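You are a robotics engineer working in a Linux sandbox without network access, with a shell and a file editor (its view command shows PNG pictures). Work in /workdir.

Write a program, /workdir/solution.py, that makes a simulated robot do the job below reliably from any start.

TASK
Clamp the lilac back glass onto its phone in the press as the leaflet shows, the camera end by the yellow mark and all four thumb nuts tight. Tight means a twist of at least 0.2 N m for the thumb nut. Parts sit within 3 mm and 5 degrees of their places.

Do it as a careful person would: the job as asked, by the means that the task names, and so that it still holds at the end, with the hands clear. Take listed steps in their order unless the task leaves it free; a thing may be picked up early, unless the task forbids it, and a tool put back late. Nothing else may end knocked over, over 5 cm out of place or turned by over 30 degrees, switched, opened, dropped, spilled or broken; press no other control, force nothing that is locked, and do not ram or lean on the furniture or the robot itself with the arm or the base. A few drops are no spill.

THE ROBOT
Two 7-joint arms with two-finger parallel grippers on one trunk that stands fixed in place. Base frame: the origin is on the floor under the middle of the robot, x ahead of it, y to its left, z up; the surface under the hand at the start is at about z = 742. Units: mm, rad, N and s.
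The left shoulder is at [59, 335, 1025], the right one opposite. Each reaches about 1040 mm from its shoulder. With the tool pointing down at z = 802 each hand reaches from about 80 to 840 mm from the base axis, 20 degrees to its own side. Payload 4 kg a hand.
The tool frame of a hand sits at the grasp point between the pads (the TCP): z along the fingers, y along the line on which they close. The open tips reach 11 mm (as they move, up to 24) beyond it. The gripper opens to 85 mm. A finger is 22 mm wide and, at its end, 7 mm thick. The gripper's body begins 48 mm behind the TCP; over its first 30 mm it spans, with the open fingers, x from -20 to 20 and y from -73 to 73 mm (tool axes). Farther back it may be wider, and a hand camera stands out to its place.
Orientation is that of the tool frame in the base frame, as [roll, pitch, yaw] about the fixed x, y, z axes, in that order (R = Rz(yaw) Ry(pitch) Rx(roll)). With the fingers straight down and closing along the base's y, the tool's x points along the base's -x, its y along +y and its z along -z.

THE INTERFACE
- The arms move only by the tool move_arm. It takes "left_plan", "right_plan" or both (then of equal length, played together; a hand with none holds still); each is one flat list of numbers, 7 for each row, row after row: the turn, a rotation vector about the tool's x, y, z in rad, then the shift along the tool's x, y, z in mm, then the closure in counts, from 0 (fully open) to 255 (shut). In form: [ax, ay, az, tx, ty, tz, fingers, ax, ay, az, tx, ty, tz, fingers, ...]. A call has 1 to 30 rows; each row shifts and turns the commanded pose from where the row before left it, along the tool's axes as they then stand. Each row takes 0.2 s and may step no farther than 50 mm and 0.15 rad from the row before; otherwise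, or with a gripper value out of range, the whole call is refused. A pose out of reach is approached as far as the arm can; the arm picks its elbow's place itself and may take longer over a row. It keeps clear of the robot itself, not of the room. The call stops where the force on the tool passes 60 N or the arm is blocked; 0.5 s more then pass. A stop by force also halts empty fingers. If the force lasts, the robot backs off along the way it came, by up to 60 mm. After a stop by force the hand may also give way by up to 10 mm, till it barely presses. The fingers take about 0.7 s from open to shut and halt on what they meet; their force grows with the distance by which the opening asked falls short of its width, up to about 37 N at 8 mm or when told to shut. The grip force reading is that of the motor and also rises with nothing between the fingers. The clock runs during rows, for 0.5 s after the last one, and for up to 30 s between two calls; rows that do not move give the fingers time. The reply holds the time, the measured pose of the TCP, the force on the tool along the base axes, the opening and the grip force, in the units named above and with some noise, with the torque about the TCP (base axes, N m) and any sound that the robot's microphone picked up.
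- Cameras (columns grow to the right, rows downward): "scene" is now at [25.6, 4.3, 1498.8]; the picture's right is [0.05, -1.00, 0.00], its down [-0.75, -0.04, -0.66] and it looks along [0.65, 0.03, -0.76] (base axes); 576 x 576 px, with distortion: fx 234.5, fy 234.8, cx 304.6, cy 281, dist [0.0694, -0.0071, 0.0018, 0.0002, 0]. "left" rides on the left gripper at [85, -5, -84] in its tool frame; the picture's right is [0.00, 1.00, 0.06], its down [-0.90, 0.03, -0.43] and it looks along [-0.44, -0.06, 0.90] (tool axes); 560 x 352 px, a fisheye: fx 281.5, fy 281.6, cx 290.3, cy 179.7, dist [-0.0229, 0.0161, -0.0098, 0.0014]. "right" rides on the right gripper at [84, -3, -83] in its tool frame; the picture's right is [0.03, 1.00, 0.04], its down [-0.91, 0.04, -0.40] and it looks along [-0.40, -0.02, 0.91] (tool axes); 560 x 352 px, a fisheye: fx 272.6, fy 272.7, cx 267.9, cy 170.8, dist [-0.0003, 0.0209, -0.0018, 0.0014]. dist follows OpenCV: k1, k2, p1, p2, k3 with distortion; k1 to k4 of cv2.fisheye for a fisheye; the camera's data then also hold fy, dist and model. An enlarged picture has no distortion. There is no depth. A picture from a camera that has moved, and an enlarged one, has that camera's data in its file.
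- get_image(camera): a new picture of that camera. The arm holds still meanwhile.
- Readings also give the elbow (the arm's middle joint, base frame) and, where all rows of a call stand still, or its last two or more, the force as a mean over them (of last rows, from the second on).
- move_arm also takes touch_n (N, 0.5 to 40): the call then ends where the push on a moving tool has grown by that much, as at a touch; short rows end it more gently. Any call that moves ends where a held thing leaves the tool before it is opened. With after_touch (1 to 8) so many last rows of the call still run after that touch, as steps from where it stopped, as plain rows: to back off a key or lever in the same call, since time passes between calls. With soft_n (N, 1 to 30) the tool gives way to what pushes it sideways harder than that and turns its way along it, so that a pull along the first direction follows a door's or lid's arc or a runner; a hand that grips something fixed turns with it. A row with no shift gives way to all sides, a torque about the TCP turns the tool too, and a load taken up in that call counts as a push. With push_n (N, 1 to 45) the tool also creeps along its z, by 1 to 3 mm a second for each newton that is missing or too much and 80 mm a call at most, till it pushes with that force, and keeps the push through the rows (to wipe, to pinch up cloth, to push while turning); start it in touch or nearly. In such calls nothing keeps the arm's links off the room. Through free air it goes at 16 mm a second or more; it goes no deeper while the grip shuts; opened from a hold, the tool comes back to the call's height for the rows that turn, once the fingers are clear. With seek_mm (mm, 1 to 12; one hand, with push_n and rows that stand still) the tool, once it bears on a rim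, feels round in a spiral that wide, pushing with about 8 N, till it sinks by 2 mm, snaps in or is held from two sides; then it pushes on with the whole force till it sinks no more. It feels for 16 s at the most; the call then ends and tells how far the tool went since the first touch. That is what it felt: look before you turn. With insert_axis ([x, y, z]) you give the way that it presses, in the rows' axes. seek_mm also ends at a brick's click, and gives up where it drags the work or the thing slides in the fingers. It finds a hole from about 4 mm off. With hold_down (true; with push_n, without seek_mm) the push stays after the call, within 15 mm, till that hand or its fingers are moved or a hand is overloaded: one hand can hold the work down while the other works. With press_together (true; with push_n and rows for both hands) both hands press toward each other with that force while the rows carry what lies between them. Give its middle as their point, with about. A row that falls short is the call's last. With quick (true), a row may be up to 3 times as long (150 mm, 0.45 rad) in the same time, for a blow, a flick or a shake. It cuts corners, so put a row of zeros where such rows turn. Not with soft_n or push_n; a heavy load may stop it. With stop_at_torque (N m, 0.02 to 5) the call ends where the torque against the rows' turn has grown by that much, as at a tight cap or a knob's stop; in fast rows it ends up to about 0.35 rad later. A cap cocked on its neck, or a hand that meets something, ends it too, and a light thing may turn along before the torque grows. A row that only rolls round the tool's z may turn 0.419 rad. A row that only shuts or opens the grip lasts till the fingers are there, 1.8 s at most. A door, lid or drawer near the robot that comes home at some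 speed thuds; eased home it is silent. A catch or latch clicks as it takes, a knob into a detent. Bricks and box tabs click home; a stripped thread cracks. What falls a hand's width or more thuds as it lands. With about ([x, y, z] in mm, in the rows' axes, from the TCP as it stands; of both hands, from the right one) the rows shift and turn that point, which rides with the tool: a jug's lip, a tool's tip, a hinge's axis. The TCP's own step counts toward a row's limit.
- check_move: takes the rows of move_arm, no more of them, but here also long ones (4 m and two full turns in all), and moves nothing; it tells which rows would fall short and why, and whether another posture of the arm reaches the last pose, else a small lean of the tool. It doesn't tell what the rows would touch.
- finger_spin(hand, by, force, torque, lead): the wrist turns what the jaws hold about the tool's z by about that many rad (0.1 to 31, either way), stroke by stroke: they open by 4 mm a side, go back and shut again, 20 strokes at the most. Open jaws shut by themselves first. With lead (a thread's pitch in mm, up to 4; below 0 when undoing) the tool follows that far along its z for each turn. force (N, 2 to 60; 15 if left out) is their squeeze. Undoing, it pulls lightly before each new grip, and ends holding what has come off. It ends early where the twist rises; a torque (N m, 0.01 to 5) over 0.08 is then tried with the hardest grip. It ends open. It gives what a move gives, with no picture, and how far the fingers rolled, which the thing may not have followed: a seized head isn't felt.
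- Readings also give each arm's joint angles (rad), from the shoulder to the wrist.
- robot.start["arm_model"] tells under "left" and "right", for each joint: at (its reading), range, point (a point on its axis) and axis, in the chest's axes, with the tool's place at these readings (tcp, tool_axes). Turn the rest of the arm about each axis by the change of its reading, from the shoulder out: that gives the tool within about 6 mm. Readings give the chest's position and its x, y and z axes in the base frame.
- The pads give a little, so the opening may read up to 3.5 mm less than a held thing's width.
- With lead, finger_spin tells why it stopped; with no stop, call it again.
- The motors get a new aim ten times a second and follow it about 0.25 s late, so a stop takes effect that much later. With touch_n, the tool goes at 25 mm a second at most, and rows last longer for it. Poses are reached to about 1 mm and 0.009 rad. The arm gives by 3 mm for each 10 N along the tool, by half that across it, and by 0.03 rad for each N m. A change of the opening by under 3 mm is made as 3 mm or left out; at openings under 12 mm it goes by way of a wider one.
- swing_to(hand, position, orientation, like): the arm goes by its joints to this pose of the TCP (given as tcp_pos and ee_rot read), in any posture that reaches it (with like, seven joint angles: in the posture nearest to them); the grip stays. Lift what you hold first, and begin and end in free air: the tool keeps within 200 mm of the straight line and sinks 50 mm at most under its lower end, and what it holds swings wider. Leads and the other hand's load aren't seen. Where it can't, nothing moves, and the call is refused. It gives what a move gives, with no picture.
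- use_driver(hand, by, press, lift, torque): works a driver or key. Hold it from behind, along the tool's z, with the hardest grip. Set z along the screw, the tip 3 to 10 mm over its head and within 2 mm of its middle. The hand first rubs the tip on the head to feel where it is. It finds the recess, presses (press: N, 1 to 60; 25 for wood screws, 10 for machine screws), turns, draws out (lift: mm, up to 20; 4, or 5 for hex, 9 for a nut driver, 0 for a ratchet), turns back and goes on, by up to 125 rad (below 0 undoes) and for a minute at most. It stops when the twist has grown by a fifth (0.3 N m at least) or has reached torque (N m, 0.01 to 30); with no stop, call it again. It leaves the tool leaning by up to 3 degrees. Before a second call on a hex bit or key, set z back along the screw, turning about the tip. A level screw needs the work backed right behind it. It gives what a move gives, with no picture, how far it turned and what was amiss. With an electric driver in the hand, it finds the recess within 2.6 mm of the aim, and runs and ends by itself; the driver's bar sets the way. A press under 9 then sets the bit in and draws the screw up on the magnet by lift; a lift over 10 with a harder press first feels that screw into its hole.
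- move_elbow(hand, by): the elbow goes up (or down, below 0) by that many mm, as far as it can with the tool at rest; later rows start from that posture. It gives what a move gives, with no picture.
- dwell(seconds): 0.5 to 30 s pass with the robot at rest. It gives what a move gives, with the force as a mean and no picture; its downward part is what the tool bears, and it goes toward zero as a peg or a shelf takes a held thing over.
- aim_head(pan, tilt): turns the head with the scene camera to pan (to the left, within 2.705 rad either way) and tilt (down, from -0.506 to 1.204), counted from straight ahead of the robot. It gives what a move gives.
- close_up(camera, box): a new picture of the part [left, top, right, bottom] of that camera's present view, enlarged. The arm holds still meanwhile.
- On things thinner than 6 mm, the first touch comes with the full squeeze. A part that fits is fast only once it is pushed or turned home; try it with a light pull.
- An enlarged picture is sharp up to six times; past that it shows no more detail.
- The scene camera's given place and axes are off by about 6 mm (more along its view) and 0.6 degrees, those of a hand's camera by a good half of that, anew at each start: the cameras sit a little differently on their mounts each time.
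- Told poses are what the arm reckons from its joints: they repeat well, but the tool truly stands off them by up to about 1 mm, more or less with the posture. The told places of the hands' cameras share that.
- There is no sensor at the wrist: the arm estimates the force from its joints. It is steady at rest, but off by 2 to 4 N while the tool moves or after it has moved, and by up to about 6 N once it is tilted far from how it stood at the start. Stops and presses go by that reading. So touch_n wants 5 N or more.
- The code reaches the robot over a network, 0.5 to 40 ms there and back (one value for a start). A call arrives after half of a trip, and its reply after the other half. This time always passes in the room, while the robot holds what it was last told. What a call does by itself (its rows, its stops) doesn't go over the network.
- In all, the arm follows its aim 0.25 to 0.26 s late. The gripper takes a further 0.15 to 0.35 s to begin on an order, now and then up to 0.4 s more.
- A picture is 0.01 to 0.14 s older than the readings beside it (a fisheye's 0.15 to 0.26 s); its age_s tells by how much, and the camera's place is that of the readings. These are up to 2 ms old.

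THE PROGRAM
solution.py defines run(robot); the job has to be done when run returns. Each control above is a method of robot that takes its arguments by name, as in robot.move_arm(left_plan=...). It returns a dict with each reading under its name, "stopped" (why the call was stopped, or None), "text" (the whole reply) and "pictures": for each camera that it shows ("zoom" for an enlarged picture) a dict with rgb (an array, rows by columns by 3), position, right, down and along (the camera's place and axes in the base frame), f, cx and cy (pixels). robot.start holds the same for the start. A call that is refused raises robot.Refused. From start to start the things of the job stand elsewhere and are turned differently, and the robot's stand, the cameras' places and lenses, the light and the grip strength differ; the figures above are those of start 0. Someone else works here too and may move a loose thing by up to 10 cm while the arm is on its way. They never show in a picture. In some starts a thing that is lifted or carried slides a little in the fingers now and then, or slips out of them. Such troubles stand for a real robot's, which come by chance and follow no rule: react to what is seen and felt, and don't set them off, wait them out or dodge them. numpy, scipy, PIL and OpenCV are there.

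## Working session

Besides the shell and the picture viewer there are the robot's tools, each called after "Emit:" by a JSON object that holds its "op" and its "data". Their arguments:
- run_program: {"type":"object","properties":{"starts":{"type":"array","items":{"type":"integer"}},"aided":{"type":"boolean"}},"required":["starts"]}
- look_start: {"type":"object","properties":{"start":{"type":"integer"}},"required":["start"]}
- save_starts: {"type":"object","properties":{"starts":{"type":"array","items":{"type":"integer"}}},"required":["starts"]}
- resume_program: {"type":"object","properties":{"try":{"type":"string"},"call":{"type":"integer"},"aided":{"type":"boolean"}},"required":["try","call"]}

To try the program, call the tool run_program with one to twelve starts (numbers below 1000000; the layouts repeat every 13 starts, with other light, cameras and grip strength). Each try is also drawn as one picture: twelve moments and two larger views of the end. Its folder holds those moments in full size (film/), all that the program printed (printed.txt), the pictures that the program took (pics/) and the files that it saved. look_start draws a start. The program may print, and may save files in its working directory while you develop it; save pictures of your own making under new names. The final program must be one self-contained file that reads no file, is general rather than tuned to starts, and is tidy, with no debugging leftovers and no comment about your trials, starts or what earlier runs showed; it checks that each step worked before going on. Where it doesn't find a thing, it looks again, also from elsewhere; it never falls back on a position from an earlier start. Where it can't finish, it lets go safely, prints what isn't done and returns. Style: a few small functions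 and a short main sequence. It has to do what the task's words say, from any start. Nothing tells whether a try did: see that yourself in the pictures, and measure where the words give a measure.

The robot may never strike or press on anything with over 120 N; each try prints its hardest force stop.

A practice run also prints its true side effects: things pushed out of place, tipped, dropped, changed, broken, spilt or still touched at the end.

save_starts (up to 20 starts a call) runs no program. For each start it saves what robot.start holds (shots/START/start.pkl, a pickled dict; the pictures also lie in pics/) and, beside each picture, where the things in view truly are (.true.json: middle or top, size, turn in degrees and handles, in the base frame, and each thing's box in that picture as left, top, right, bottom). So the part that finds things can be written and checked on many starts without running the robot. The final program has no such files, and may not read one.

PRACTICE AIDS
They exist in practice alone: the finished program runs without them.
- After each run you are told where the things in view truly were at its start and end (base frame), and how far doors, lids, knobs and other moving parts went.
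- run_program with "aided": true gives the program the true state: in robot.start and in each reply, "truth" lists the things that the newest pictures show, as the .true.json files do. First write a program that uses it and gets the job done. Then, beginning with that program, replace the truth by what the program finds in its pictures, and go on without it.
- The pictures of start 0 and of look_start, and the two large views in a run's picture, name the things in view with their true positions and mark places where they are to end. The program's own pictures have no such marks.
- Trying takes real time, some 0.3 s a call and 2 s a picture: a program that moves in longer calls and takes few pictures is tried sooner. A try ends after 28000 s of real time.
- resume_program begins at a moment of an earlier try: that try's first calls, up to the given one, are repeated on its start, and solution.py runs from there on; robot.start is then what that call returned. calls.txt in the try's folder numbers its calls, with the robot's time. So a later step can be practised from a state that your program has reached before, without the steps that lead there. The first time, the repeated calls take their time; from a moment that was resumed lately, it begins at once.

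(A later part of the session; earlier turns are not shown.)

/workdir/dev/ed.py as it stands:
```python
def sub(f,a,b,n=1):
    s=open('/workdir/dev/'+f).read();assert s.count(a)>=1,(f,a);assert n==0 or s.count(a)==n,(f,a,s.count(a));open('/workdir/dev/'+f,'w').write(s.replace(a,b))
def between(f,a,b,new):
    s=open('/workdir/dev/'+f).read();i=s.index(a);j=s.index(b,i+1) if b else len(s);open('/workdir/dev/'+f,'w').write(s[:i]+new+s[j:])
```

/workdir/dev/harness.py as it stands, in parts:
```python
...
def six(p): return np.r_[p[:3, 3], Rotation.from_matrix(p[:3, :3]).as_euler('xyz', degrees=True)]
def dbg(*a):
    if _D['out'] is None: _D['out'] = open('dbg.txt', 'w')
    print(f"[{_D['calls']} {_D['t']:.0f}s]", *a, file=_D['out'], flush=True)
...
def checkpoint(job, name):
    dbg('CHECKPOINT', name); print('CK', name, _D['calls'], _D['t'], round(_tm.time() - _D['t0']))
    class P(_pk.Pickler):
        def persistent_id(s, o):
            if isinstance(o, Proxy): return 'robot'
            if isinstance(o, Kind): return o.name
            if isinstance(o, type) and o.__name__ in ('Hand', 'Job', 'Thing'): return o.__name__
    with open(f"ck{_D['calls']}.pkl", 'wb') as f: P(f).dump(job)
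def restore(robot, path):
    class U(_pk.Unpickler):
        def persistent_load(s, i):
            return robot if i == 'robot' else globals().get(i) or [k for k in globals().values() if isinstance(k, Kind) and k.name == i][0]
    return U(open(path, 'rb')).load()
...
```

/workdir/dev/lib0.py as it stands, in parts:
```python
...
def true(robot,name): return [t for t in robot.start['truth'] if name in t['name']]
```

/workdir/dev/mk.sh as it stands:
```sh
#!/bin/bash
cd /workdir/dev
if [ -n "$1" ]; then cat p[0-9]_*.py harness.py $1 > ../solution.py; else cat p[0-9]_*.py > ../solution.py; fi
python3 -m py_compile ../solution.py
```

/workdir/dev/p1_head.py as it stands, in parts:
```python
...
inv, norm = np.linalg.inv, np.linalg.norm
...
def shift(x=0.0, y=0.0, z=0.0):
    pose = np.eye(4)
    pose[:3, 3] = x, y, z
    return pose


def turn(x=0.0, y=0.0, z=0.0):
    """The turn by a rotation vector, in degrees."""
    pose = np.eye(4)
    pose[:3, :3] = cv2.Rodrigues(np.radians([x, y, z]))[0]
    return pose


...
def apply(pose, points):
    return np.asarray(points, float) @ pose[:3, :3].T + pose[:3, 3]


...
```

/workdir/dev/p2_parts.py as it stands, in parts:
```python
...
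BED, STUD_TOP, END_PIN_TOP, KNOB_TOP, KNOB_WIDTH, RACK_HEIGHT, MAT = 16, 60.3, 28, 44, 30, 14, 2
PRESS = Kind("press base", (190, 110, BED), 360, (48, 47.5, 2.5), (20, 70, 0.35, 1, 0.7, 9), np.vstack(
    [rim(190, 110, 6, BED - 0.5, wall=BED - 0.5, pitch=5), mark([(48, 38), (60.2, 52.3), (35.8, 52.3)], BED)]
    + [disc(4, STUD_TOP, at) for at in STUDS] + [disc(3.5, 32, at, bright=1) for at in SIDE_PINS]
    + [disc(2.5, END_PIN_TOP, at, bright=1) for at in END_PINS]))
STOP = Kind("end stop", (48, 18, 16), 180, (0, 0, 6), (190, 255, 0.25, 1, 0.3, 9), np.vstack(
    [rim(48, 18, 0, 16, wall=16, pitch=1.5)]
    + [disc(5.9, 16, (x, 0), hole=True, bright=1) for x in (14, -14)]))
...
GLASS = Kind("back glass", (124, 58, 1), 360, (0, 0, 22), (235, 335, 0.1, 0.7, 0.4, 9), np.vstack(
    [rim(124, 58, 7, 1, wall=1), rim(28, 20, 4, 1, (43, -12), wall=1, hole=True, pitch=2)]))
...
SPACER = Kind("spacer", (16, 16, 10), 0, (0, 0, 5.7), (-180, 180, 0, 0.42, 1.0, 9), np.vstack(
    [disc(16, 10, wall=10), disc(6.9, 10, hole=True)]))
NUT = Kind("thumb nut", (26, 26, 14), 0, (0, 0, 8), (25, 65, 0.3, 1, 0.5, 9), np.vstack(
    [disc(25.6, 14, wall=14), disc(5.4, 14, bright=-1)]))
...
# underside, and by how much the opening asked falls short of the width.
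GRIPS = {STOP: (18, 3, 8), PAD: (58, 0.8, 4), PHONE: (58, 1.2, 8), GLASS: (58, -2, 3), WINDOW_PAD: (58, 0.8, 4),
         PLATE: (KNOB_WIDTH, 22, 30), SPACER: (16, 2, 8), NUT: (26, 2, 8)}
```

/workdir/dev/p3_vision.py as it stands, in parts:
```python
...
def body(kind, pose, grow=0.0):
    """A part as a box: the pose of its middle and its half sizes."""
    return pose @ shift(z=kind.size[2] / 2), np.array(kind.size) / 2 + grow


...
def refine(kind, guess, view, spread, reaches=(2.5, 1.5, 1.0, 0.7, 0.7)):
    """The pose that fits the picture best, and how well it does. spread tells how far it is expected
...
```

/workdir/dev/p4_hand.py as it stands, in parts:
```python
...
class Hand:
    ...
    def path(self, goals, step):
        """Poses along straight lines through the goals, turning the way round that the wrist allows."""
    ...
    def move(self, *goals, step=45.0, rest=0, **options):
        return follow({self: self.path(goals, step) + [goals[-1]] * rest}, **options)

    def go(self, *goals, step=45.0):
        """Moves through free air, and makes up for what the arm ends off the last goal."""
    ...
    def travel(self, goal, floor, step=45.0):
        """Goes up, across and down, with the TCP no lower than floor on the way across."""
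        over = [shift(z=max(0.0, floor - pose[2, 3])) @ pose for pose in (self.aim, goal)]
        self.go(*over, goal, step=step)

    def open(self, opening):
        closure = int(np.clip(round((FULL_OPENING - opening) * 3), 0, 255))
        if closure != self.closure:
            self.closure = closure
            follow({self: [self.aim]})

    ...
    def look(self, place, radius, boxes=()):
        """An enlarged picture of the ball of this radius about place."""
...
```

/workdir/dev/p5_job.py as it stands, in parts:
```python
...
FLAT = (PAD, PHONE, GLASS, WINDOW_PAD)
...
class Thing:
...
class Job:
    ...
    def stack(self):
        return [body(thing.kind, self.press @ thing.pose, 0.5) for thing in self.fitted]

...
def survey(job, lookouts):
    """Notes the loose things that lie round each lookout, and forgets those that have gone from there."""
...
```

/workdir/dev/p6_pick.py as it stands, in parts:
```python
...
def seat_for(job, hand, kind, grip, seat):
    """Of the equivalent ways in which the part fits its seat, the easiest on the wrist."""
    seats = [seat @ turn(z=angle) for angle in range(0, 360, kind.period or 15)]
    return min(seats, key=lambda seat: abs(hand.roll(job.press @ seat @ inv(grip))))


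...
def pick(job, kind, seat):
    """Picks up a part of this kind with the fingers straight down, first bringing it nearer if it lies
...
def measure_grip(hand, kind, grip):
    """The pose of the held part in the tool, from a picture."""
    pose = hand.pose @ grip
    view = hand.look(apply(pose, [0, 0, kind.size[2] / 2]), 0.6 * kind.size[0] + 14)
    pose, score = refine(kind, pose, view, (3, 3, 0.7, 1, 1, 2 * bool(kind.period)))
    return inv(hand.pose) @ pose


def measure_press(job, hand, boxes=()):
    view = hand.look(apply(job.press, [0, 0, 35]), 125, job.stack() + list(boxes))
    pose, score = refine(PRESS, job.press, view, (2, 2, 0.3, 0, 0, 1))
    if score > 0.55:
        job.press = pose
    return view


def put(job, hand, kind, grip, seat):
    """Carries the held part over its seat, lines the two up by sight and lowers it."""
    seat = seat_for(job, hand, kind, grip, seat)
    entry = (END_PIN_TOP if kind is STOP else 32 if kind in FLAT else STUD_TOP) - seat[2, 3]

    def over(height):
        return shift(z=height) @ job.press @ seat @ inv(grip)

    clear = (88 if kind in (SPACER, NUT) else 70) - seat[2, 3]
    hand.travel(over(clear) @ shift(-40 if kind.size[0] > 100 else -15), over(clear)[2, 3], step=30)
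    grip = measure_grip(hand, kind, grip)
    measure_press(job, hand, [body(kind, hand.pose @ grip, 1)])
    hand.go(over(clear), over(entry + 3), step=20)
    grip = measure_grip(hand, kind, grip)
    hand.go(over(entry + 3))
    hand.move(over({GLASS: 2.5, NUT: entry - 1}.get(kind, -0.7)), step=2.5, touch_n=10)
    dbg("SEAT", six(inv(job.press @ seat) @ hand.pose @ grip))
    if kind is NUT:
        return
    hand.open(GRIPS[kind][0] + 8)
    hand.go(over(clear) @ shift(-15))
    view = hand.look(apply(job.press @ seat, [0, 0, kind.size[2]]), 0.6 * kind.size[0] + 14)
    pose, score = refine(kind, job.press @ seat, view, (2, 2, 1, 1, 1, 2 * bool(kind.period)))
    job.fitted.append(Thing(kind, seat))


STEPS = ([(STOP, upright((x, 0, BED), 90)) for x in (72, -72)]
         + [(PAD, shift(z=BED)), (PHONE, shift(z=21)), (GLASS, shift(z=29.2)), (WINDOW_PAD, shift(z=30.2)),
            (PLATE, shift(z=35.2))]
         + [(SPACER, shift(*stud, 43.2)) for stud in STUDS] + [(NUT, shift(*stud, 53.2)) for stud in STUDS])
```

```bash
cd /workdir; awk -F'[][ ]' '$2>=28' runs/011_start0/dbg.txt | grep -v "q=0.[0-5]" | sed 's/ q \[[^]]*\]//' | cut -c1-200
```

```text
[28 209s]   . move r [498.5 -67.7 801.6] [180.    0.    1.5] w 18.0 30.0 F [-0.4, -0.1, 0.6] Tz 0.03 
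[29 211s]   . move r [497.8 -66.9 786. ] [180.   -0.3   1.6] w 18.0 30.5 F [-2.9, 0.8, 3.0] Tz 0.03 {'touch_n': 10}
[29 211s] SEAT [ 0.4 -0.2 -0.8  0.2  0.1  0. ]
[30 212s]   . move r [498.8 -67.1 785.8] [180.   -0.3   1.6] w 25.8 0.1 F [1.8, 1.1, 3.5] Tz -0.09 
[31 213s]   . move r [482.9 -67.3 840.4] [180.   -0.3   1.6] w 25.8 0.0 F [0.3, -1.7, -1.7] Tz -0.07 
[32 213s] fit#7 put end stop [ 498.8  -67.1  757.9   -0.1    0.4 -178.1] q=0.99 d [-0.4 -0.2 -0.9 -0.1  0.4 -0.4] true [498.0, -67.0] 758.0 -88.0 0
[32 213s] CHECKPOINT end stop
[33 216s]   . move r [ 480.6 -399.9  989. ] [-179.9    0.1   14.9] w 25.8 0.0 F [-0.8, -0.5, 0.5] Tz 0.02 
[34 220s]   . move l [855.2 109.8 832.9] [-179.7  -26.9  -11.9] w 25.8 0.0 F [0.0, -2.3, -0.9] Tz 0.09 
[35 222s]   . move l [855.2 109.8 832.9] [-179.7  -26.9  -11.9] w 43.9 0.1 F [0.0, -2.3, -0.8] Tz 0.1 
[36 223s]   . move l [879.4 104.9 784.5] [-179.7  -26.9  -11.9] w 43.9 0.0 F [0.7, -2.4, -2.1] Tz -0.02 
[37 224s]   . move l [879.3 104.2 784.1] [-179.7  -26.9  -12.5] w 43.9 0.1 F [1.1, -1.9, -4.1] Tz 0.07 
[38 225s]   . move l [886.1 103.3 771.1] [-179.7  -26.9  -12.5] w 43.9 0.0 F [-2.7, -1.9, -2.1] Tz 0.1 {'touch_n': 8}
[39 230s]   . move l [800.3  80.2 770.4] [-179.7  -26.8  -12.5] w 43.9 0.1 F [-2.4, -0.9, -1.8] Tz -0.03 {'touch_n': 15} stopped in row 20 (left hand): the force on the tool changed by as much as was 
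[40 231s]   . move l [773.6  86.4 834.5] [-179.7  -26.9  -12.4] w 43.9 0.0 F [-0.6, -2.9, -2.0] Tz 0.04 
[41 233s]   . move l [791.8  82.8 838.1] [180.  -12.2 -12. ] w 43.9 0.0 F [-1.7, -1.8, -1.0] Tz 0.14 
[42 234s]   . move l [802.9  79.1 784.9] [180.  -12.3 -12. ] w 43.9 0.0 F [0.1, -1.3, -1.3] Tz -0.01 
[43 235s]   . move l [806.8  78.4 769.6] [180.  -12.3 -12. ] w 43.9 0.0 F [-1.2, -0.4, -2.6] Tz 0.05 {'touch_n': 8}
[44 238s]   . move l [742.9  61.3 768.9] [180.  -12.3 -12. ] w 43.9 0.0 F [-1.0, -0.8, 0.0] Tz -0.08 {'touch_n': 15}
[45 240s]   . move l [732.1  64.3 838.5] [179.8 -12.1 -12. ] w 43.9 0.0 F [-1.3, -0.7, -2.8] Tz -0.08 
[46 243s]   . move l [703.1  70.2 835.5] [-179.9   -0.1 -102. ] w 43.9 0.0 F [-0.5, 0.1, -1.5] Tz -0.37 
[47 244s]   . move l [702.4  70.4 834.7] [-179.9   -0.1 -102. ] w 43.9 0.2 F [-0.4, 0.1, -0.8] Tz -0.26 
[48 245s]   . move l [702.4  70.4 834.7] [-179.9   -0.1 -102. ] w 72.1 0.0 F [-0.5, 0.2, -0.7] Tz -0.26 
[50 246s]   . move l [702.1  71.1 895. ] [-179.9   -0.1 -101.9] w 72.1 0.0 F [-1.6, -1.6, -0.3] Tz 0.05 
[51 249s]   . move l [698.1  47.  984.7] [180.  -15.2 -22.2] w 72.1 0.2 F [-0.2, -1.9, -3.3] Tz -0.02 
[52 251s]   . move l [698.1  47.1 984.8] [180.  -15.2 -22.2] w 84.7 0.0 F [-0.2, -1.8, -3.3] Tz -0.03 
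[53 251s] fit#9 detect plain pad [718.7 112.4 741.5   0.    0.   69.4] q=0.92 d [ 3.6  2.2 -9.4  0.   0.   0.8] true [718.0, 111.0] 744.0 -111.0 0
[53 251s] fit#9 detect phone [666.1 294.7 758.4   0.    0.  -86.9] q=0.95 d [ 7.1  0.7  7.6  0.   0.  -0.9] true [666.0, 295.0] 758.0 93.0 0
[53 251s] fit#9 detect back glass [ 753.5  295.2  760.4    0.     0.  -104.8] q=1.00 d [ 5.9  3.4  9.5  0.   0.  -0.1] true [754.0, 295.0] 758.0 75.0 0
[53 251s] fit#9 detect pressure plate [ 827.9 -112.8  747.8    0.     0.   100.9] q=0.92 d [ 0.9 -1.   4.   0.   0.   0.6] true [825.0, -114.0] 744.0 -79.0 0
[53 251s] fit#9 detect spacer [ 701.8 -105.4  743.7    0.     0.     0. ] q=0.95 d [-0.3 -0.1 -0.2  0.   0.   0. ] true [699.0, -105.0] 744.0 -90.0 0
[53 251s] fit#9 detect spacer [ 740.3 -137.5  744.3    0.     0.     0. ] q=0.98 d [ 0.4 -0.   0.4  0.   0.   0. ] true [737.0, -137.0] 744.0 -109.0 0
[53 251s] fit#9 detect spacer [743.8 183.7 744.    0.    0.    0. ] q=0.98 d [ 0.4 -0.1  0.1  0.   0.   0. ] true [743.0, 183.0] 744.0 -106.0 0
[53 251s] fit#9 detect thumb nut [652.5 -76.6 744.4   0.    0.    0. ] q=0.87 d [0.1 0.  0.5 0.  0.  0. ] true [650.0, -76.0] 744.0 -123.0 0
[53 251s] fit#9 detect thumb nut [ 606.4 -123.8  744.1    0.     0.     0. ] q=0.82 d [0.2 0.4 0.2 0.  0.  0. ] true [604.0, -123.0] 744.0 -88.0 0
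[54 260s]   . move l [718.6 112.2 830.7] [-179.9   -0.2 -110.5] w 84.7 0.0 F [-2.5, -1.8, -1.4] Tz 0.02 
[55 261s]   . move l [718.5 112.7 832.9] [-179.8   -0.2 -110.5] w 84.7 0.0 F [-1.2, -1.6, -0.9] Tz -0.09 
[56 262s]   . move l [718.6 112.5 831.7] [-179.8   -0.2 -110.5] w 84.7 0.1 F [-1.2, -2.5, -0.4] Tz 0.02 
[57 263s]   . move l [718.5 112.6 831.7] [-179.8   -0.2 -110.5] w 72.1 0.0 F [-1.1, -2.6, -0.4] Tz 0.03 
[58 263s] fit#10 detect plain pad [719.1 110.9 744.6   0.    0.   69.3] q=1.00 d [-1.2 -0.9  3.1  0.   0.   0.8] true [718.0, 111.0] 744.0 -111.0 0
[59 264s]   . move l [719.  110.6 775.9] [-179.9   -0.2 -110.5] w 72.1 0.0 F [-0.3, -0.7, -0.8] Tz 0.04 
[60 266s]   . move l [718.8 110.8 764.7] [-179.9   -0.2 -110.5] w 72.1 0.1 F [-1.0, -1.4, -0.7] Tz -0.01 {'touch_n': 9}
[61 267s]   . move l [718.8 110.8 764.9] [-179.9   -0.2 -110.5] w 58.1 14.3 F [-1.4, -1.3, 0.0] Tz -0.03 
[62 268s]   . move l [719.2 111.1 794.8] [-179.8   -0.2 -110.5] w 58.1 14.2 F [0.5, -0.6, -0.1] Tz -0.32 
[63 271s]   . move l [494.2  43.4 832.8] [-179.7   -0.5  -87.3] w 58.1 14.4 F [-1.5, -3.0, -1.3] Tz -0.13 
[64 272s]   . move l [494.7  44.5 832.5] [-179.7   -0.5  -87.3] w 58.1 14.4 F [-1.7, -2.2, -2.0] Tz 0.02 
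[65 273s]   . move l [493.4  44.4 832.7] [-179.7   -0.5  -87.3] w 58.1 14.2 F [-1.6, -0.7, -2.5] Tz -0.03 
[66 273s] fit#11 measure_grip plain pad [493.7  44.3 812.2  -0.4   0.2  92.5] q=1.00 d [-0.3 -0.2 -0.5 -0.2 -0.1  0. ] true [493.0, 44.0] 812.0 -88.0 0
[67 273s] fit#12 measure_press press base [496.5   4.3 742.8   0.    0.   92.4] q=0.90 d [-0.5 -1.1 -0.1  0.   0.   0.1] true [495.0, 5.0] 742.0 -88.0 0
[68 274s]   . move l [496.7   4.3 798.5] [179.9  -0.4 -87.4] w 58.1 14.6 F [-1.1, -1.8, -1.1] Tz -0.15 
[69 274s] fit#13 measure_grip plain pad [496.9   4.2 778.2  -0.    0.1  92.5] q=1.00 d [-0.   0.   0.2  0.  -0.   0.1] true [496.0, 4.0] 778.0 -88.0 0
[70 275s]   . move l [496.5   4.1 798.1] [179.8  -0.4 -87.4] w 58.1 13.9 F [-1.9, -2.5, -1.3] Tz -0.1 
[71 278s]   . move l [496.3   3.6 786.6] [179.6  -0.9 -87.6] w 58.1 14.3 F [-1.3, -0.9, 0.0] Tz 0.25 {'touch_n': 10} stopped in row 8 (left hand): the force on the tool changed by as much as was asked
[71 278s] SEAT [-0.9  0.2  7.5  0.3  0.6 -0.1]
[72 279s]   . move l [496.2   3.5 786.5] [-179.9   -0.4  -87.6] w 66.3 0.0 F [-1.6, -0.9, -1.6] Tz 0.2 
[73 280s]   . move l [495.2  19.9 833. ] [-179.9    0.1  -87.1] w 66.3 0.2 F [-0.6, -1.7, -1.0] Tz -0.19 
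[74 280s] fit#14 put plain pad [496.8   3.1 765.7  -0.1   7.6  92.4] q=0.98 d [-1.1 -0.2  6.9 -0.1  7.6  0. ] true [495.0, 3.0] 758.0 -88.0 7
[74 280s] CHECKPOINT plain pad
[75 285s]   . move l [667.3 294.6 850.2] [179.8   0.   93.4] w 66.3 0.1 F [-0.6, -2.8, -0.2] Tz -0.11 
[76 286s]   . move l [667.3 294.6 850.3] [179.8   0.   92.9] w 72.4 0.0 F [-0.7, -2.4, -0.6] Tz -0.11 
[77 286s] fit#15 detect phone [667.4 295.6 758.2   0.    0.  -87. ] q=0.92 d [ 1.2 -0.2 -1.   0.   0.  -1.1] true [666.0, 295.0] 758.0 93.0 0
[78 288s]   . move l [667.4 295.6 793.9] [179.6  -0.1  92.9] w 72.4 0.1 F [0.0, -0.2, -0.7] Tz 0.0 
[79 288s]   . move l [667.4 295.5 792.7] [179.6  -0.1  92.9] w 72.4 0.0 F [0.8, -0.3, -1.1] Tz 0.14 
[80 290s]   . move l [667.1 295.2 778.6] [179.7  -0.1  92.9] w 72.4 0.0 F [-1.6, -0.6, 1.7] Tz -0.11 {'touch_n': 9}
[81 291s]   . move l [667.9 296.  779. ] [179.9  -0.1  92.9] w 58.1 29.3 F [0.0, 0.2, -0.7] Tz -0.08 
[82 292s]   . move l [667.2 296.1 808.9] [179.9  -0.1  92.9] w 58.1 28.7 F [-2.0, -1.9, -2.7] Tz -0.09 
[83 298s]   . move l [494.8  44.4 832.7] [179.8   0.1 -87.7] w 58.1 29.6 F [-2.2, 0.2, -2.1] Tz 0.01 
[84 298s] fit#16 measure_grip phone [495.1  45.5 812.4  -0.1  -0.5  92.6] q=0.92 d [ 1.3 -0.4  0.1 -0.  -0.3  0.2] true [494.0, 46.0] 812.0 -88.0 0
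[85 298s] fit#17 measure_press press base [496.8   4.3 742.9   0.    0.   92.5] q=0.89 d [ 0.  -0.3  0.1  0.   0.   0.1] true [495.0, 5.0] 742.0 -88.0 0
[86 299s]   . move l [496.4   3.4 797.7] [179.7  -0.3 -87.6] w 58.1 29.3 F [-1.8, -2.5, -1.1] Tz -0.03 
[87 299s] fit#18 measure_grip phone [496.4   4.3 777.4   0.1   0.1  92.7] q=0.91 d [-0.   0.2 -0.   0.1  0.2 -0.1] true [496.0, 5.0] 777.0 -88.0 0
[88 300s]   . move l [497.3   3.7 797.1] [179.7  -0.3 -87.6] w 58.1 29.3 F [-1.3, -3.0, -1.5] Tz -0.07 
[89 301s]   . move l [497.3   3.5 798. ] [179.7  -0.3 -87.6] w 58.1 29.4 F [-1.7, -2.3, -1.9] Tz 0.01 
[90 303s]   . move l [496.3   4.2 784.1] [179.8  -0.2 -87.7] w 58.1 29.5 F [-4.9, 0.3, -0.1] Tz 0.02 {'touch_n': 10}
[90 303s] SEAT [ 0.8  0.4 -0.1  0.   0.   0.1]
[91 304s]   . move l [497.1   4.2 783.2] [179.8  -0.1 -87.7] w 66.3 0.0 F [-3.2, -1.4, -0.3] Tz -0.1 
[92 306s]   . move l [496.1  18.6 833. ] [179.8  -0.1 -87.7] w 66.3 0.1 F [-1.8, -2.2, -0.6] Tz -0.08 
[93 306s] fit#19 put phone [497.2   5.5 763.1  -0.8  -0.2  92.5] q=0.92 d [ 1.2 -0.5 -0.8 -0.8 -0.2  0. ] true [496.0, 5.0] 763.0 -88.0 0
[93 306s] CHECKPOINT phone
[94 310s]   . move l [754.  296.2 847.2] [180.   -0.1  75.4] w 66.3 0.0 F [-3.6, -2.7, -2.1] Tz -0.21 
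[95 311s]   . move l [754.2 294.4 847.9] [179.9  -0.1  75.3] w 66.3 0.1 F [-2.8, -3.1, -1.3] Tz -0.27 
[96 312s]   . move l [753.8 295.9 847.4] [180.   -0.1  75.3] w 66.3 0.1 F [-2.6, -4.0, -0.4] Tz -0.14 
[97 313s]   . move l [754.  295.1 847.7] [180.   -0.1  75.3] w 72.4 0.1 F [-2.6, -3.5, 0.2] Tz -0.15 
[98 313s] fit#20 detect back glass [ 754.7  295.8  759.4    0.     0.  -104.8] q=0.98 d [-0.6  0.1 -0.3  0.   0.  -0.1] true [754.0, 295.0] 758.0 75.0 0
[99 314s]   . move l [754.6 295.2 783.3] [180.    0.   75.3] w 72.4 0.0 F [-0.6, -0.4, -0.4] Tz 0.17 
[100 315s]   . move l [754.8 296.3 776.9] [180.   -0.1  75.3] w 72.4 0.0 F [-1.6, -1.6, -1.2] Tz 0.21 {'touch_n': 9}
[101 317s]   . move l [754.8 296.3 777.1] [180.   -0.1  75.3] w 58.1 16.7 F [-1.2, -1.5, -1.4] Tz 0.1 
[102 318s]   . move l [755.1 296.3 807.6] [180.   -0.1  75.3] w 58.1 17.0 F [-1.8, -1.2, -2.7] Tz -0.32 
[103 322s]   . move l [559.8 107.3 829.8] [-179.6   -0.1  -46.7] w 55.1 0.6 F [-0.6, -1.5, -0.3] Tz -0.07  stopped in row 17 (left hand): the held thing left the tool; the commanded pose is now the me
[104 323s]   . move l [559.2 107.  889.7] [-179.6   -0.2  -46.6] w 55.1 0.2 F [-1.5, -1.2, -0.5] Tz -0.14 
[105 324s]   . move l [611.1  57.  974.3] [180.   -0.1 -24.4] w 55.1 0.0 F [-2.4, 0.0, -1.8] Tz -0.08 
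[106 325s]   . move l [611.1  57.  975.1] [180.   -0.1 -24.4] w 85.3 0.0 F [-2.1, -0.2, -1.6] Tz -0.16 
[107 325s] fit#21 detect back glass [579.6 129.6 745.2   0.    0.  143. ] q=0.91 d [ 3.2 -1.  -5.6  0.   0.  -0.3] true [578.0, 131.0] 742.0 -37.0 1
[107 325s] fit#21 detect windowed pad [678.8 268.2 776.7   0.    0.   -4.3] q=0.64 d [  7.7 -24.2  25.8   0.    0.    0.8] true [852.0, 288.0] 758.0 95.0 0
[107 325s] fit#21 detect windowed pad [635.3 306.1 763.9   0.    0.  -90.1] q=0.61 d [11.7  1.6 13.   0.   0.  -1. ] true [852.0, 288.0] 758.0 95.0 0
[107 325s] fit#21 detect spacer [744.1 184.1 744.2   0.    0.    0. ] q=1.00 d [0.1 0.1 0.4 0.  0.  0. ] true [743.0, 183.0] 744.0 -106.0 0
[107 325s] fit#21 detect thumb nut [652.8 -75.8 744.9   0.    0.    0. ] q=0.82 d [-0.2  0.6  1.   0.   0.   0. ] true [650.0, -76.0] 744.0 -123.0 0
[107 325s] fit#21 detect thumb nut [ 607.  -122.2  744.4    0.     0.     0. ] q=0.77 d [0.2 0.4 0.5 0.  0.  0. ] true [604.0, -123.0] 744.0 -88.0 0
[108 334s]   . move l [579.5 129.3 832.5] [179.8   0.1 -36.9] w 85.3 0.0 F [-0.8, -1.2, 0.8] Tz -0.04 
[109 335s]   . move l [579.3 129.  833.6] [179.8   0.1 -36.9] w 72.1 0.1 F [-1.0, -1.4, 0.6] Tz -0.23 
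[110 335s] fit#22 detect back glass [579.1 130.4 744.5   0.    0.  142.9] q=0.83 d [ 0.9 -0.4 -0.7  0.   0.  -0.3] true [578.0, 131.0] 742.0 -37.0 1
[111 336s]   . move l [580.4 129.7 772.7] [179.3  -0.2 -37.1] w 72.8 2.4 F [-1.0, -0.3, 7.2] Tz 0.1 
[112 337s]   . move l [580.5 129.7 772.6] [179.2  -0.2 -37.1] w 72.8 3.5 F [-0.4, 0.6, 11.6] Tz 0.15 
[113 338s]   . move l [580.4 130.2 772.8] [179.6   0.4 -37.1] w 73.1 4.7 F [0.5, 1.0, 15.1] Tz -0.02 
[114 339s]   . move l [577.2 129.9 822. ] [-178.8    0.8  -37.1] w 72.1 0.0 F [0.3, -2.1, -0.9] Tz -0.14 
[115 340s]   . move l [625.9  78.8 964. ] [-178.4    0.   -21.7] w 72.1 0.1 F [-2.8, -1.5, -1.1] Tz -0.02 
[116 341s]   . move l [631.   82.5 974.7] [-179.8    0.   -21.4] w 72.1 0.0 F [-0.4, 0.8, -1.6] Tz -0.15 
[117 342s]   . move l [631.5  82.9 974.7] [179.9  -0.2 -21.5] w 85.3 0.0 F [-1.4, -0.8, -1.2] Tz -0.09 
[118 342s] fit#23 detect windowed pad [670.3 302.4 744.    0.    0.   -4.2] q=0.61 d [-1.9  8.7 -6.9  0.   0.   0.8] true [852.0, 288.0] 758.0 95.0 0
[118 342s] fit#23 detect windowed pad [636.2 318.5 761.2   0.    0.  -90. ] q=0.61 d [ 9.9  1.8 10.3  0.   0.  -0.9] true [852.0, 288.0] 758.0 95.0 0
[118 342s] fit#23 detect spacer [744.4 184.3 744.1   0.    0.    0. ] q=0.97 d [-0.1 -0.2  0.2  0.   0.   0. ] true [743.0, 183.0] 744.0 -106.0 0
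[118 342s] fit#23 detect thumb nut [653.2 -75.7 744.8   0.    0.    0. ] q=0.76 d [-0.3  0.2  0.9  0.   0.   0. ] true [650.0, -76.0] 744.0 -123.0 0
```

View /workdir/runs/011_start0/film.png

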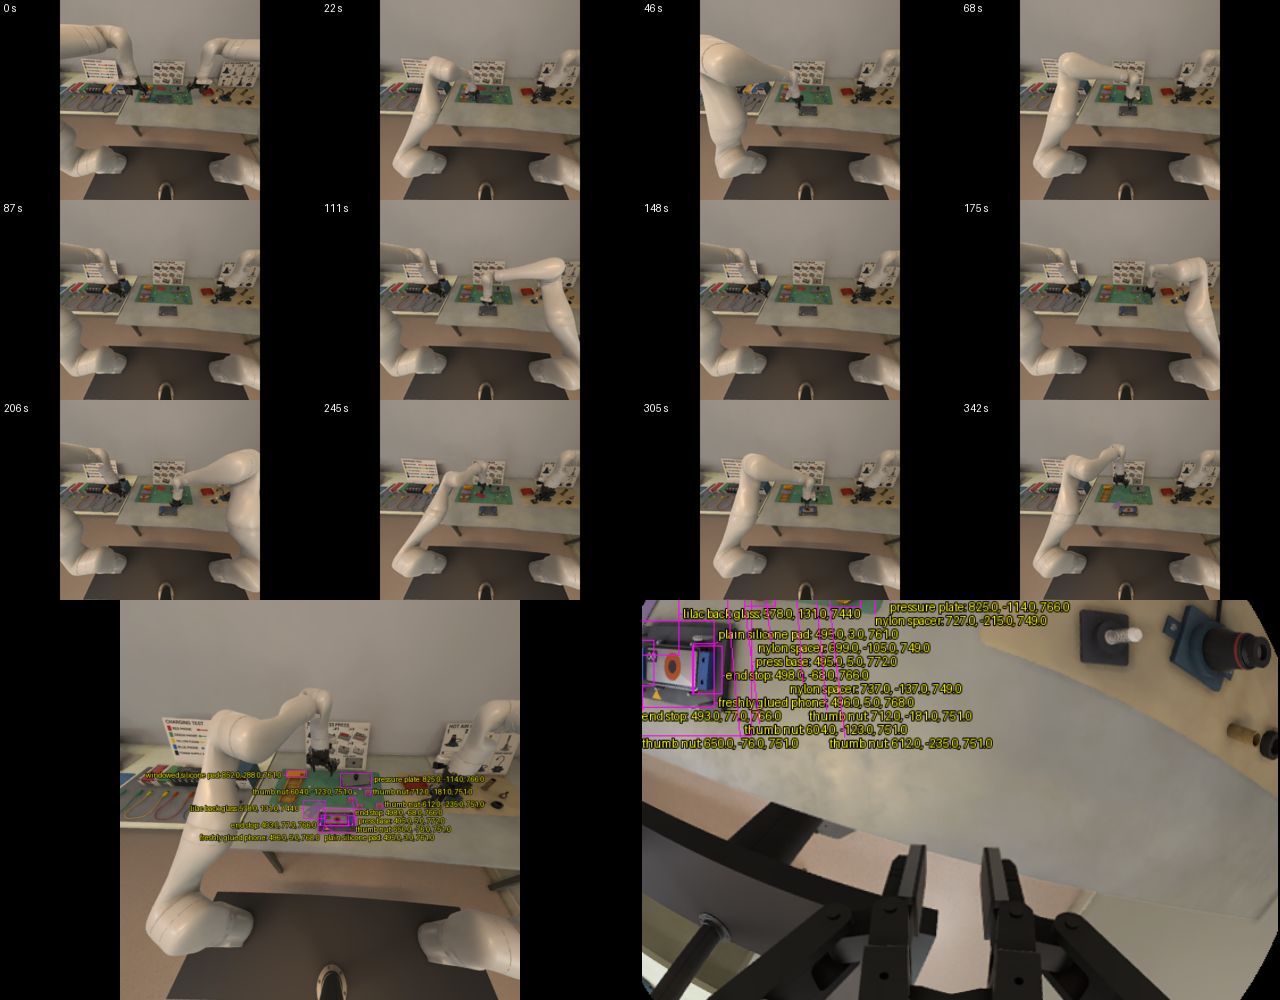

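```bash
cd /workdir; python3 - <<'EOF'
import json,glob
f=sorted(glob.glob('shots/0/pics/*scene*.true.json'))[0]
d=json.load(open(f))
d=d if isinstance(d,list) else d.get('things',d)
seen=set()
for t in d:
    if t['name'] not in seen: seen.add(t['name']);print({k:v for k,v in t.items() if k!='box'})
EOF
tail -22 runs/011_start0/calls.txt | cut -c1-150; ls runs/011_start0/pics/*.png | tail -12 | tr '\n' ' '; cat dev/mont.py
```

```text
{'name': 'press base', 'centre': [658.0, 58.0, 774.0], 'size': [190.0, 110.0, 60.0], 'yaw': -87.0, 'tilt': 0, 'foot_top_z': [744.0, 805.0]}
{'name': 'plain silicone pad', 'centre': [849.0, 109.0, 747.0], 'size': [124.0, 58.0, 5.0], 'yaw': -103.0, 'tilt': 0, 'foot_top_z': [744.0, 749.0]}
{'name': 'freshly glued phone', 'centre': [666.0, 295.0, 763.0], 'size': [124.0, 58.0, 10.0], 'yaw': 93.0, 'tilt': 0, 'foot_top_z': [758.0, 768.0]}
{'name': 'lilac back glass', 'centre': [754.0, 295.0, 759.0], 'size': [124.0, 58.0, 1.0], 'yaw': 75.0, 'tilt': 0, 'foot_top_z': [758.0, 759.0]}
{'name': 'windowed silicone pad', 'centre': [852.0, 288.0, 761.0], 'size': [124.0, 58.0, 5.0], 'yaw': 95.0, 'tilt': 0, 'foot_top_z': [758.0, 763.0]}
{'name': 'pressure plate', 'centre': [825.0, -114.0, 766.0], 'size': [186.0, 106.0, 44.0], 'yaw': -79.0, 'tilt': 0, 'foot_top_z': [744.0, 788.0]}
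{'name': 'end stop', 'centre': [646.0, 187.0, 752.0], 'size': [18.0, 48.0, 16.0], 'yaw': -83.0, 'tilt': 0, 'foot_top_z': [744.0, 760.0]}
{'name': 'nylon spacer', 'centre': [699.0, -105.0, 749.0], 'size': [16.0, 16.0, 10.0], 'yaw': -90.0, 'tilt': 0, 'foot_top_z': [744.0, 754.0]}
{'name': 'thumb nut', 'centre': [604.0, -123.0, 751.0], 'size': [27.0, 26.0, 14.0], 'yaw': -88.0, 'tilt': 0, 'foot_top_z': [744.0, 758.0]}
182 313.1 s move_arm
183 313.1 s close_up
184 314.4 s move_arm
185 315.3 s move_arm
186 316.8 s move_arm
187 318.3 s move_arm
188 322.0 s move_arm
189 322.9 s move_arm
190 324.2 s move_arm
191 325.3 s move_arm
192 325.3 s close_up
193 333.7 s move_arm
194 334.8 s move_arm
195 334.8 s close_up
196 336.1 s move_arm
197 337.0 s move_arm
198 337.9 s move_arm
199 338.8 s move_arm
200 340.3 s move_arm
201 341.2 s move_arm
202 342.3 s move_arm
203 342.3 s close_up
runs/011_start0/pics/183_zoom.png runs/011_start0/pics/186_zoom.png runs/011_start0/pics/191_zoom.png runs/011_start0/pics/194_zoom.png runs/011_start0/pics/202_zoom.png runs/011_start0/pics/203_zoom.png runs/011_start0/pics/205_zoom.png runs/011_start0/pics/212_zoom.png runs/011_start0/pics/217_zoom.png runs/011_start0/pics/227_zoom.png runs/011_start0/pics/230_zoom.png runs/011_start0/pics/239_zoom.png import sys,cv2,numpy as np
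def mont(ims,out,cols=3,scale=1):
    ims=[cv2.imread(i) if isinstance(i,str) else i for i in ims]
    h=max(i.shape[0] for i in ims);w=max(i.shape[1] for i in ims)
    ims=[np.pad(i,((0,h-i.shape[0]),(0,w-i.shape[1]),(0,0))) for i in ims]
    while len(ims)%cols: ims.append(ims[0]*0)
    m=np.vstack([np.hstack(ims[i:i+cols]) for i in range(0,len(ims),cols)])
    if scale!=1: m=cv2.resize(m,None,fx=scale,fy=scale,interpolation=cv2.INTER_AREA if scale<1 else cv2.INTER_CUBIC)
    cv2.imwrite(out,m)
if __name__=='__main__': mont(sys.argv[3:],'/workdir/view/m.png',int(sys.argv[1]),float(sys.argv[2]))
```

```bash
cd /workdir; P=runs/011_start0/pics; python3 dev/mont.py 3 0.85 $P/186_zoom.png $P/191_zoom.png $P/205_zoom.png $P/212_zoom.png $P/217_zoom.png $P/230_zoom.png
```

```text
(no output)
```

View /workdir/view/m.png

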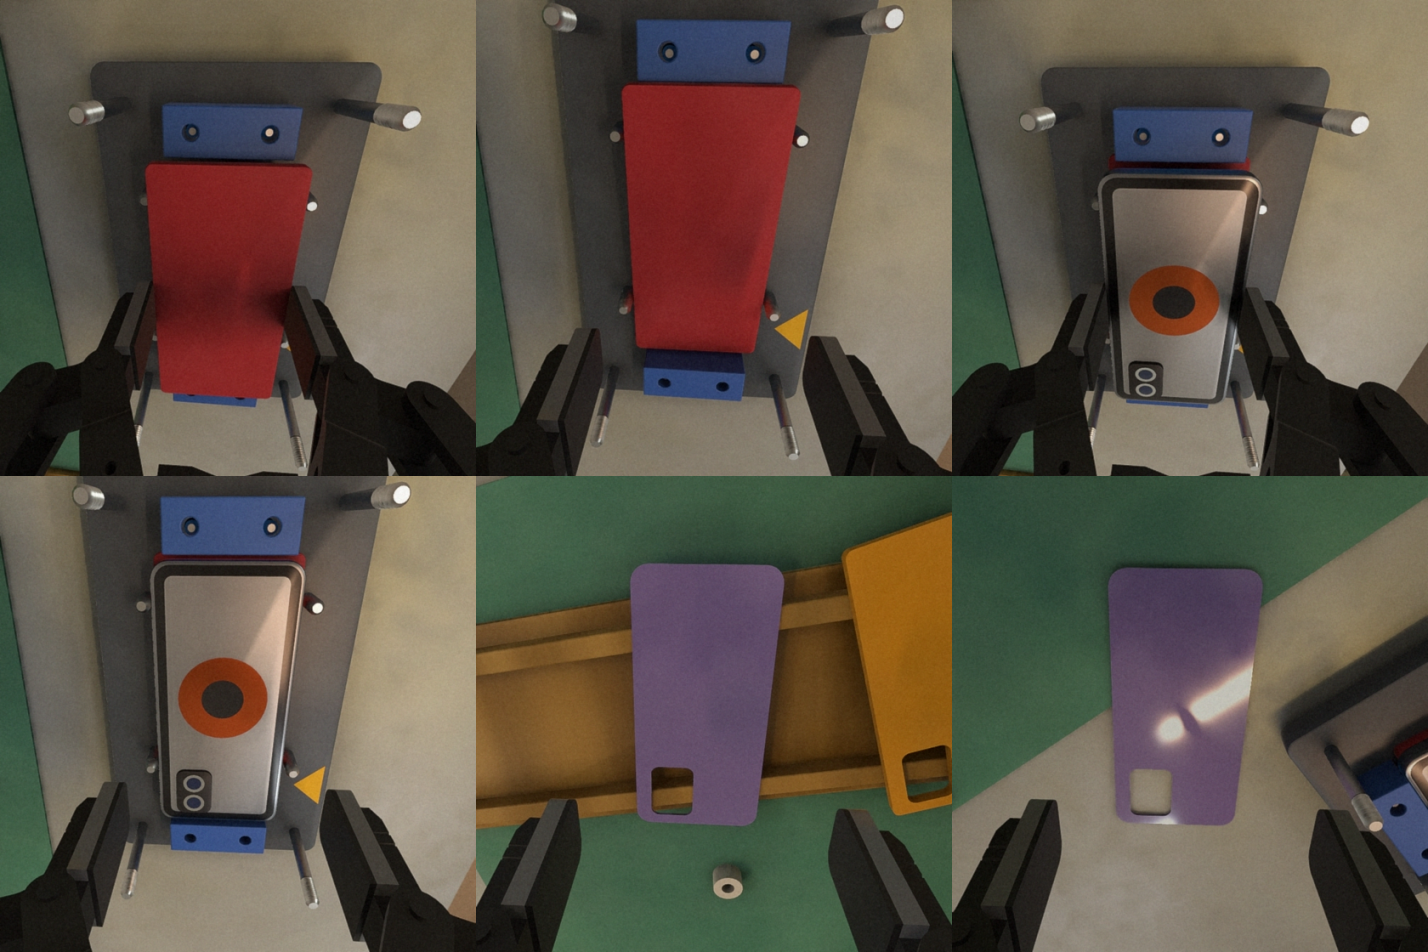

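```bash
cd /workdir/dev; cat > /tmp/ed1.py <<'EOF'
import sys; sys.path.insert(0,'/workdir/dev')
from ed import *
between('p6_pick.py','def measure_press(job','STEPS = ','''def measure_press(job, hand, boxes=()):
    view = hand.look(apply(job.press, [0, 0, 35]), 125, job.stack() + list(boxes))
    pose, score = refine(PRESS, job.press, view, (2, 2, 0, 0, 0, 1))
    if score > 0.55:
        job.press = pose
    return view


def way_in(kind, entry, end):
    """Poses of a part, from its seat, on its way in. A flat part dips one end between the stops first."""
    if kind not in FLAT:
        return [shift(z=entry + 3), shift(z=entry - 2 if kind is NUT else -0.7)]
    dip, lever = min(3.0, entry - 0.5), kind.size[0] / 2
    slant = shift(end * lever) @ turn(y=end * np.degrees((dip + 2.5) / (2 * lever))) @ shift(-end * lever)
    poses = [shift(end * x, 0, entry + z) @ slant for x, z in ((-2, 3), (-2, -dip), (0.6, -dip))]
    return poses if kind is GLASS else poses + [shift(end * 0.6, 0, entry - dip), shift(z=-0.7)]


def put(job, hand, kind, grip, seat):
    """Carries the held part over its seat, lines the two up by sight and lowers it."""
    seat = seat_for(job, hand, kind, grip, seat)
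    way = way_in(kind, (END_PIN_TOP if kind is STOP else 32 if kind in FLAT else STUD_TOP) - seat[2, 3],
                 np.sign(grip[0, 0]))

    def tool(offset):
        return job.press @ seat @ offset @ inv(grip)

    clear = shift(z=(70 if kind in (SPACER, NUT) else 70) - seat[2, 3])
    hand.travel(tool(clear) @ shift(-15), tool(clear)[2, 3], step=30)
    grip = measure_grip(hand, kind, grip)
    measure_press(job, hand, [body(kind, hand.pose @ grip, 1)])
    hand.go(tool(clear), tool(way[0]), step=20)
    grip = measure_grip(hand, kind, grip)
    measure_press(job, hand, [body(kind, hand.pose @ grip, 1)])
    hand.go(tool(way[0]))
    hand.move(*map(tool, way[1:]), step=1.5, touch_n=10)
    dbg("SEAT", six(inv(job.press @ seat) @ hand.pose @ grip))
    if kind is NUT:
        return
    hand.open(GRIPS[kind][0] + 8)
    hand.move(shift(z=20) @ hand.aim, tool(clear) @ shift(-15))
    view = hand.look(apply(job.press @ seat, [0, 0, kind.size[2]]), 0.6 * kind.size[0] + 14)
    pose, score = refine(kind, job.press @ seat, view, (2, 2, 1, 1, 1, 2 * bool(kind.period)))
    job.fitted.append(Thing(kind, seat))


''')
sub('p2_parts.py','GLASS: (58, -2, 3)','GLASS: (58, -2, 8)')
EOF
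python3 /tmp/ed1.py
cat > e6.py <<'EOF'
def dev(robot):
    job=restore(robot,'/workdir/runs/011_start0/ck93.pkl')
    job.press[2,3]=741.9
    for kind,seat in STEPS[4:12]:
        for i in range(2):
            try:
                hand,grip=pick(job,kind,seat);put(job,hand,kind,grip,seat);checkpoint(job,kind.name);break
            except Retry as e:
                print('RETRY',e)
                if 'left the tool' in str(e): checkpoint(job,'drop');return
                hand=min(job.hands,key=lambda h:h.pose[2,3])
                hand.move(hand.aim@shift(z=-60))
                survey(job,[hand.pose[:2,3]])
        else: return
EOF
./mk.sh e6.py
cat > /workdir/dev/lg.sh <<'EOF'
#!/bin/bash
# lg.sh run from to
awk -F'[][ ]' -v a=${2:-0} -v b=${3:-99999} '$2>=a && $2<=b' /workdir/runs/$1/dbg.txt | grep -v "detect.*q=0.[0-5]" | sed -E 's/ q \[[^]]*\]//; s/ +/ /g; s/\[ /[/g; s/ \]/]/g; s/stopped in row ([0-9]+) \([a-z]+ hand\):/STOP\1/; s/the force on the tool changed by as much.*/touch/; s/, /,/g; s/ \. move / /; s/\{.touch_n.: ([0-9]+)\}/t\1/' | cut -c1-${4:-190}
EOF
chmod +x lg.sh
```

```text
(no output)
```

Emit:
{"op": "resume_program", "data": {"try": "011_start0", "call": 178, "aided": true}}

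```text
start 0: the program ran to its end; ended at 571 s after 205 calls; force stops 0; side effects: pr nut2 is still touched; picture: runs/012_start0/film.png
truly, at the start (base frame, mm): press base middle [658.0, 58.0, 774.0], turned -87.0 degrees; plain silicone pad middle [849.0, 109.0, 747.0], turned -103.0 degrees; freshly glued phone middle [666.0, 295.0, 763.0], turned 93.0 degrees; lilac back glass middle [754.0, 295.0, 759.0], turned 75.0 degrees; windowed silicone pad middle [852.0, 288.0, 761.0], turned 95.0 degrees; pressure plate middle [825.0, -114.0, 766.0], turned -79.0 degrees; end stop middle [646.0, 187.0, 752.0], turned -83.0 degrees; end stop middle [642.0, -199.0, 752.0], turned -131.0 degrees; nylon spacer middle [699.0, -105.0, 749.0], turned -90.0 degrees; nylon spacer middle [737.0, -137.0, 749.0], turned -109.0 degrees; nylon spacer middle [727.0, -215.0, 749.0], turned -104.0 degrees; nylon spacer middle [748.0, 180.0, 749.0], turned -91.0 degrees; thumb nut middle [604.0, -123.0, 751.0], turned -88.0 degrees; thumb nut middle [712.0, -181.0, 751.0], turned -116.0 degrees; thumb nut middle [612.0, -235.0, 751.0], turned -99.0 degrees; thumb nut middle [650.0, -76.0, 751.0], turned -123.0 degrees
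truly, at the end (base frame, mm): press base middle [393.0, 77.0, 772.0], turned -65.0 degrees; plain silicone pad middle [780.0, 93.0, 747.0], turned -106.0 degrees; freshly glued phone middle [656.0, 294.0, 763.0], turned 93.0 degrees; pressure plate middle [392.0, 77.0, 796.0], turned -66.0 degrees; end stop middle [364.0, 142.0, 766.0], turned -66.0 degrees; nylon spacer middle [322.0, 132.0, 789.0], turned -39.0 degrees; nylon spacer middle [399.0, 167.0, 789.0], turned -70.0 degrees; nylon spacer middle [389.0, -13.0, 789.0], turned 31.0 degrees; nylon spacer middle [463.0, 31.0, 792.0], turned -163.0 degrees; thumb nut middle [604.0, -123.0, 751.0], turned -88.0 degrees; thumb nut middle [586.0, -240.0, 749.0], turned -122.0 degrees; thumb nut middle [450.0, 84.0, 809.0], turned -65.0 degrees; thumb nut middle [650.0, -76.0, 751.0], turned -123.0 degrees; black round plug middle [603.0, 564.0, 750.0], turned -130.0 degrees; black lead middle [516.0, 641.0, 747.0]; black round plug middle [630.0, 637.0, 750.0], turned -95.0 degrees
CK back glass 23 335.3 35
CK windowed pad 53 375.7 75
CK pressure plate 84 417.6 115
CK spacer 106 440.3 139
CK spacer 127 465.4 164
CK spacer 149 492.1 189
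CK spacer 169 515.0 217
RETRY the right arm falls short
CK thumb nut 205 571.3 295
real 295
```

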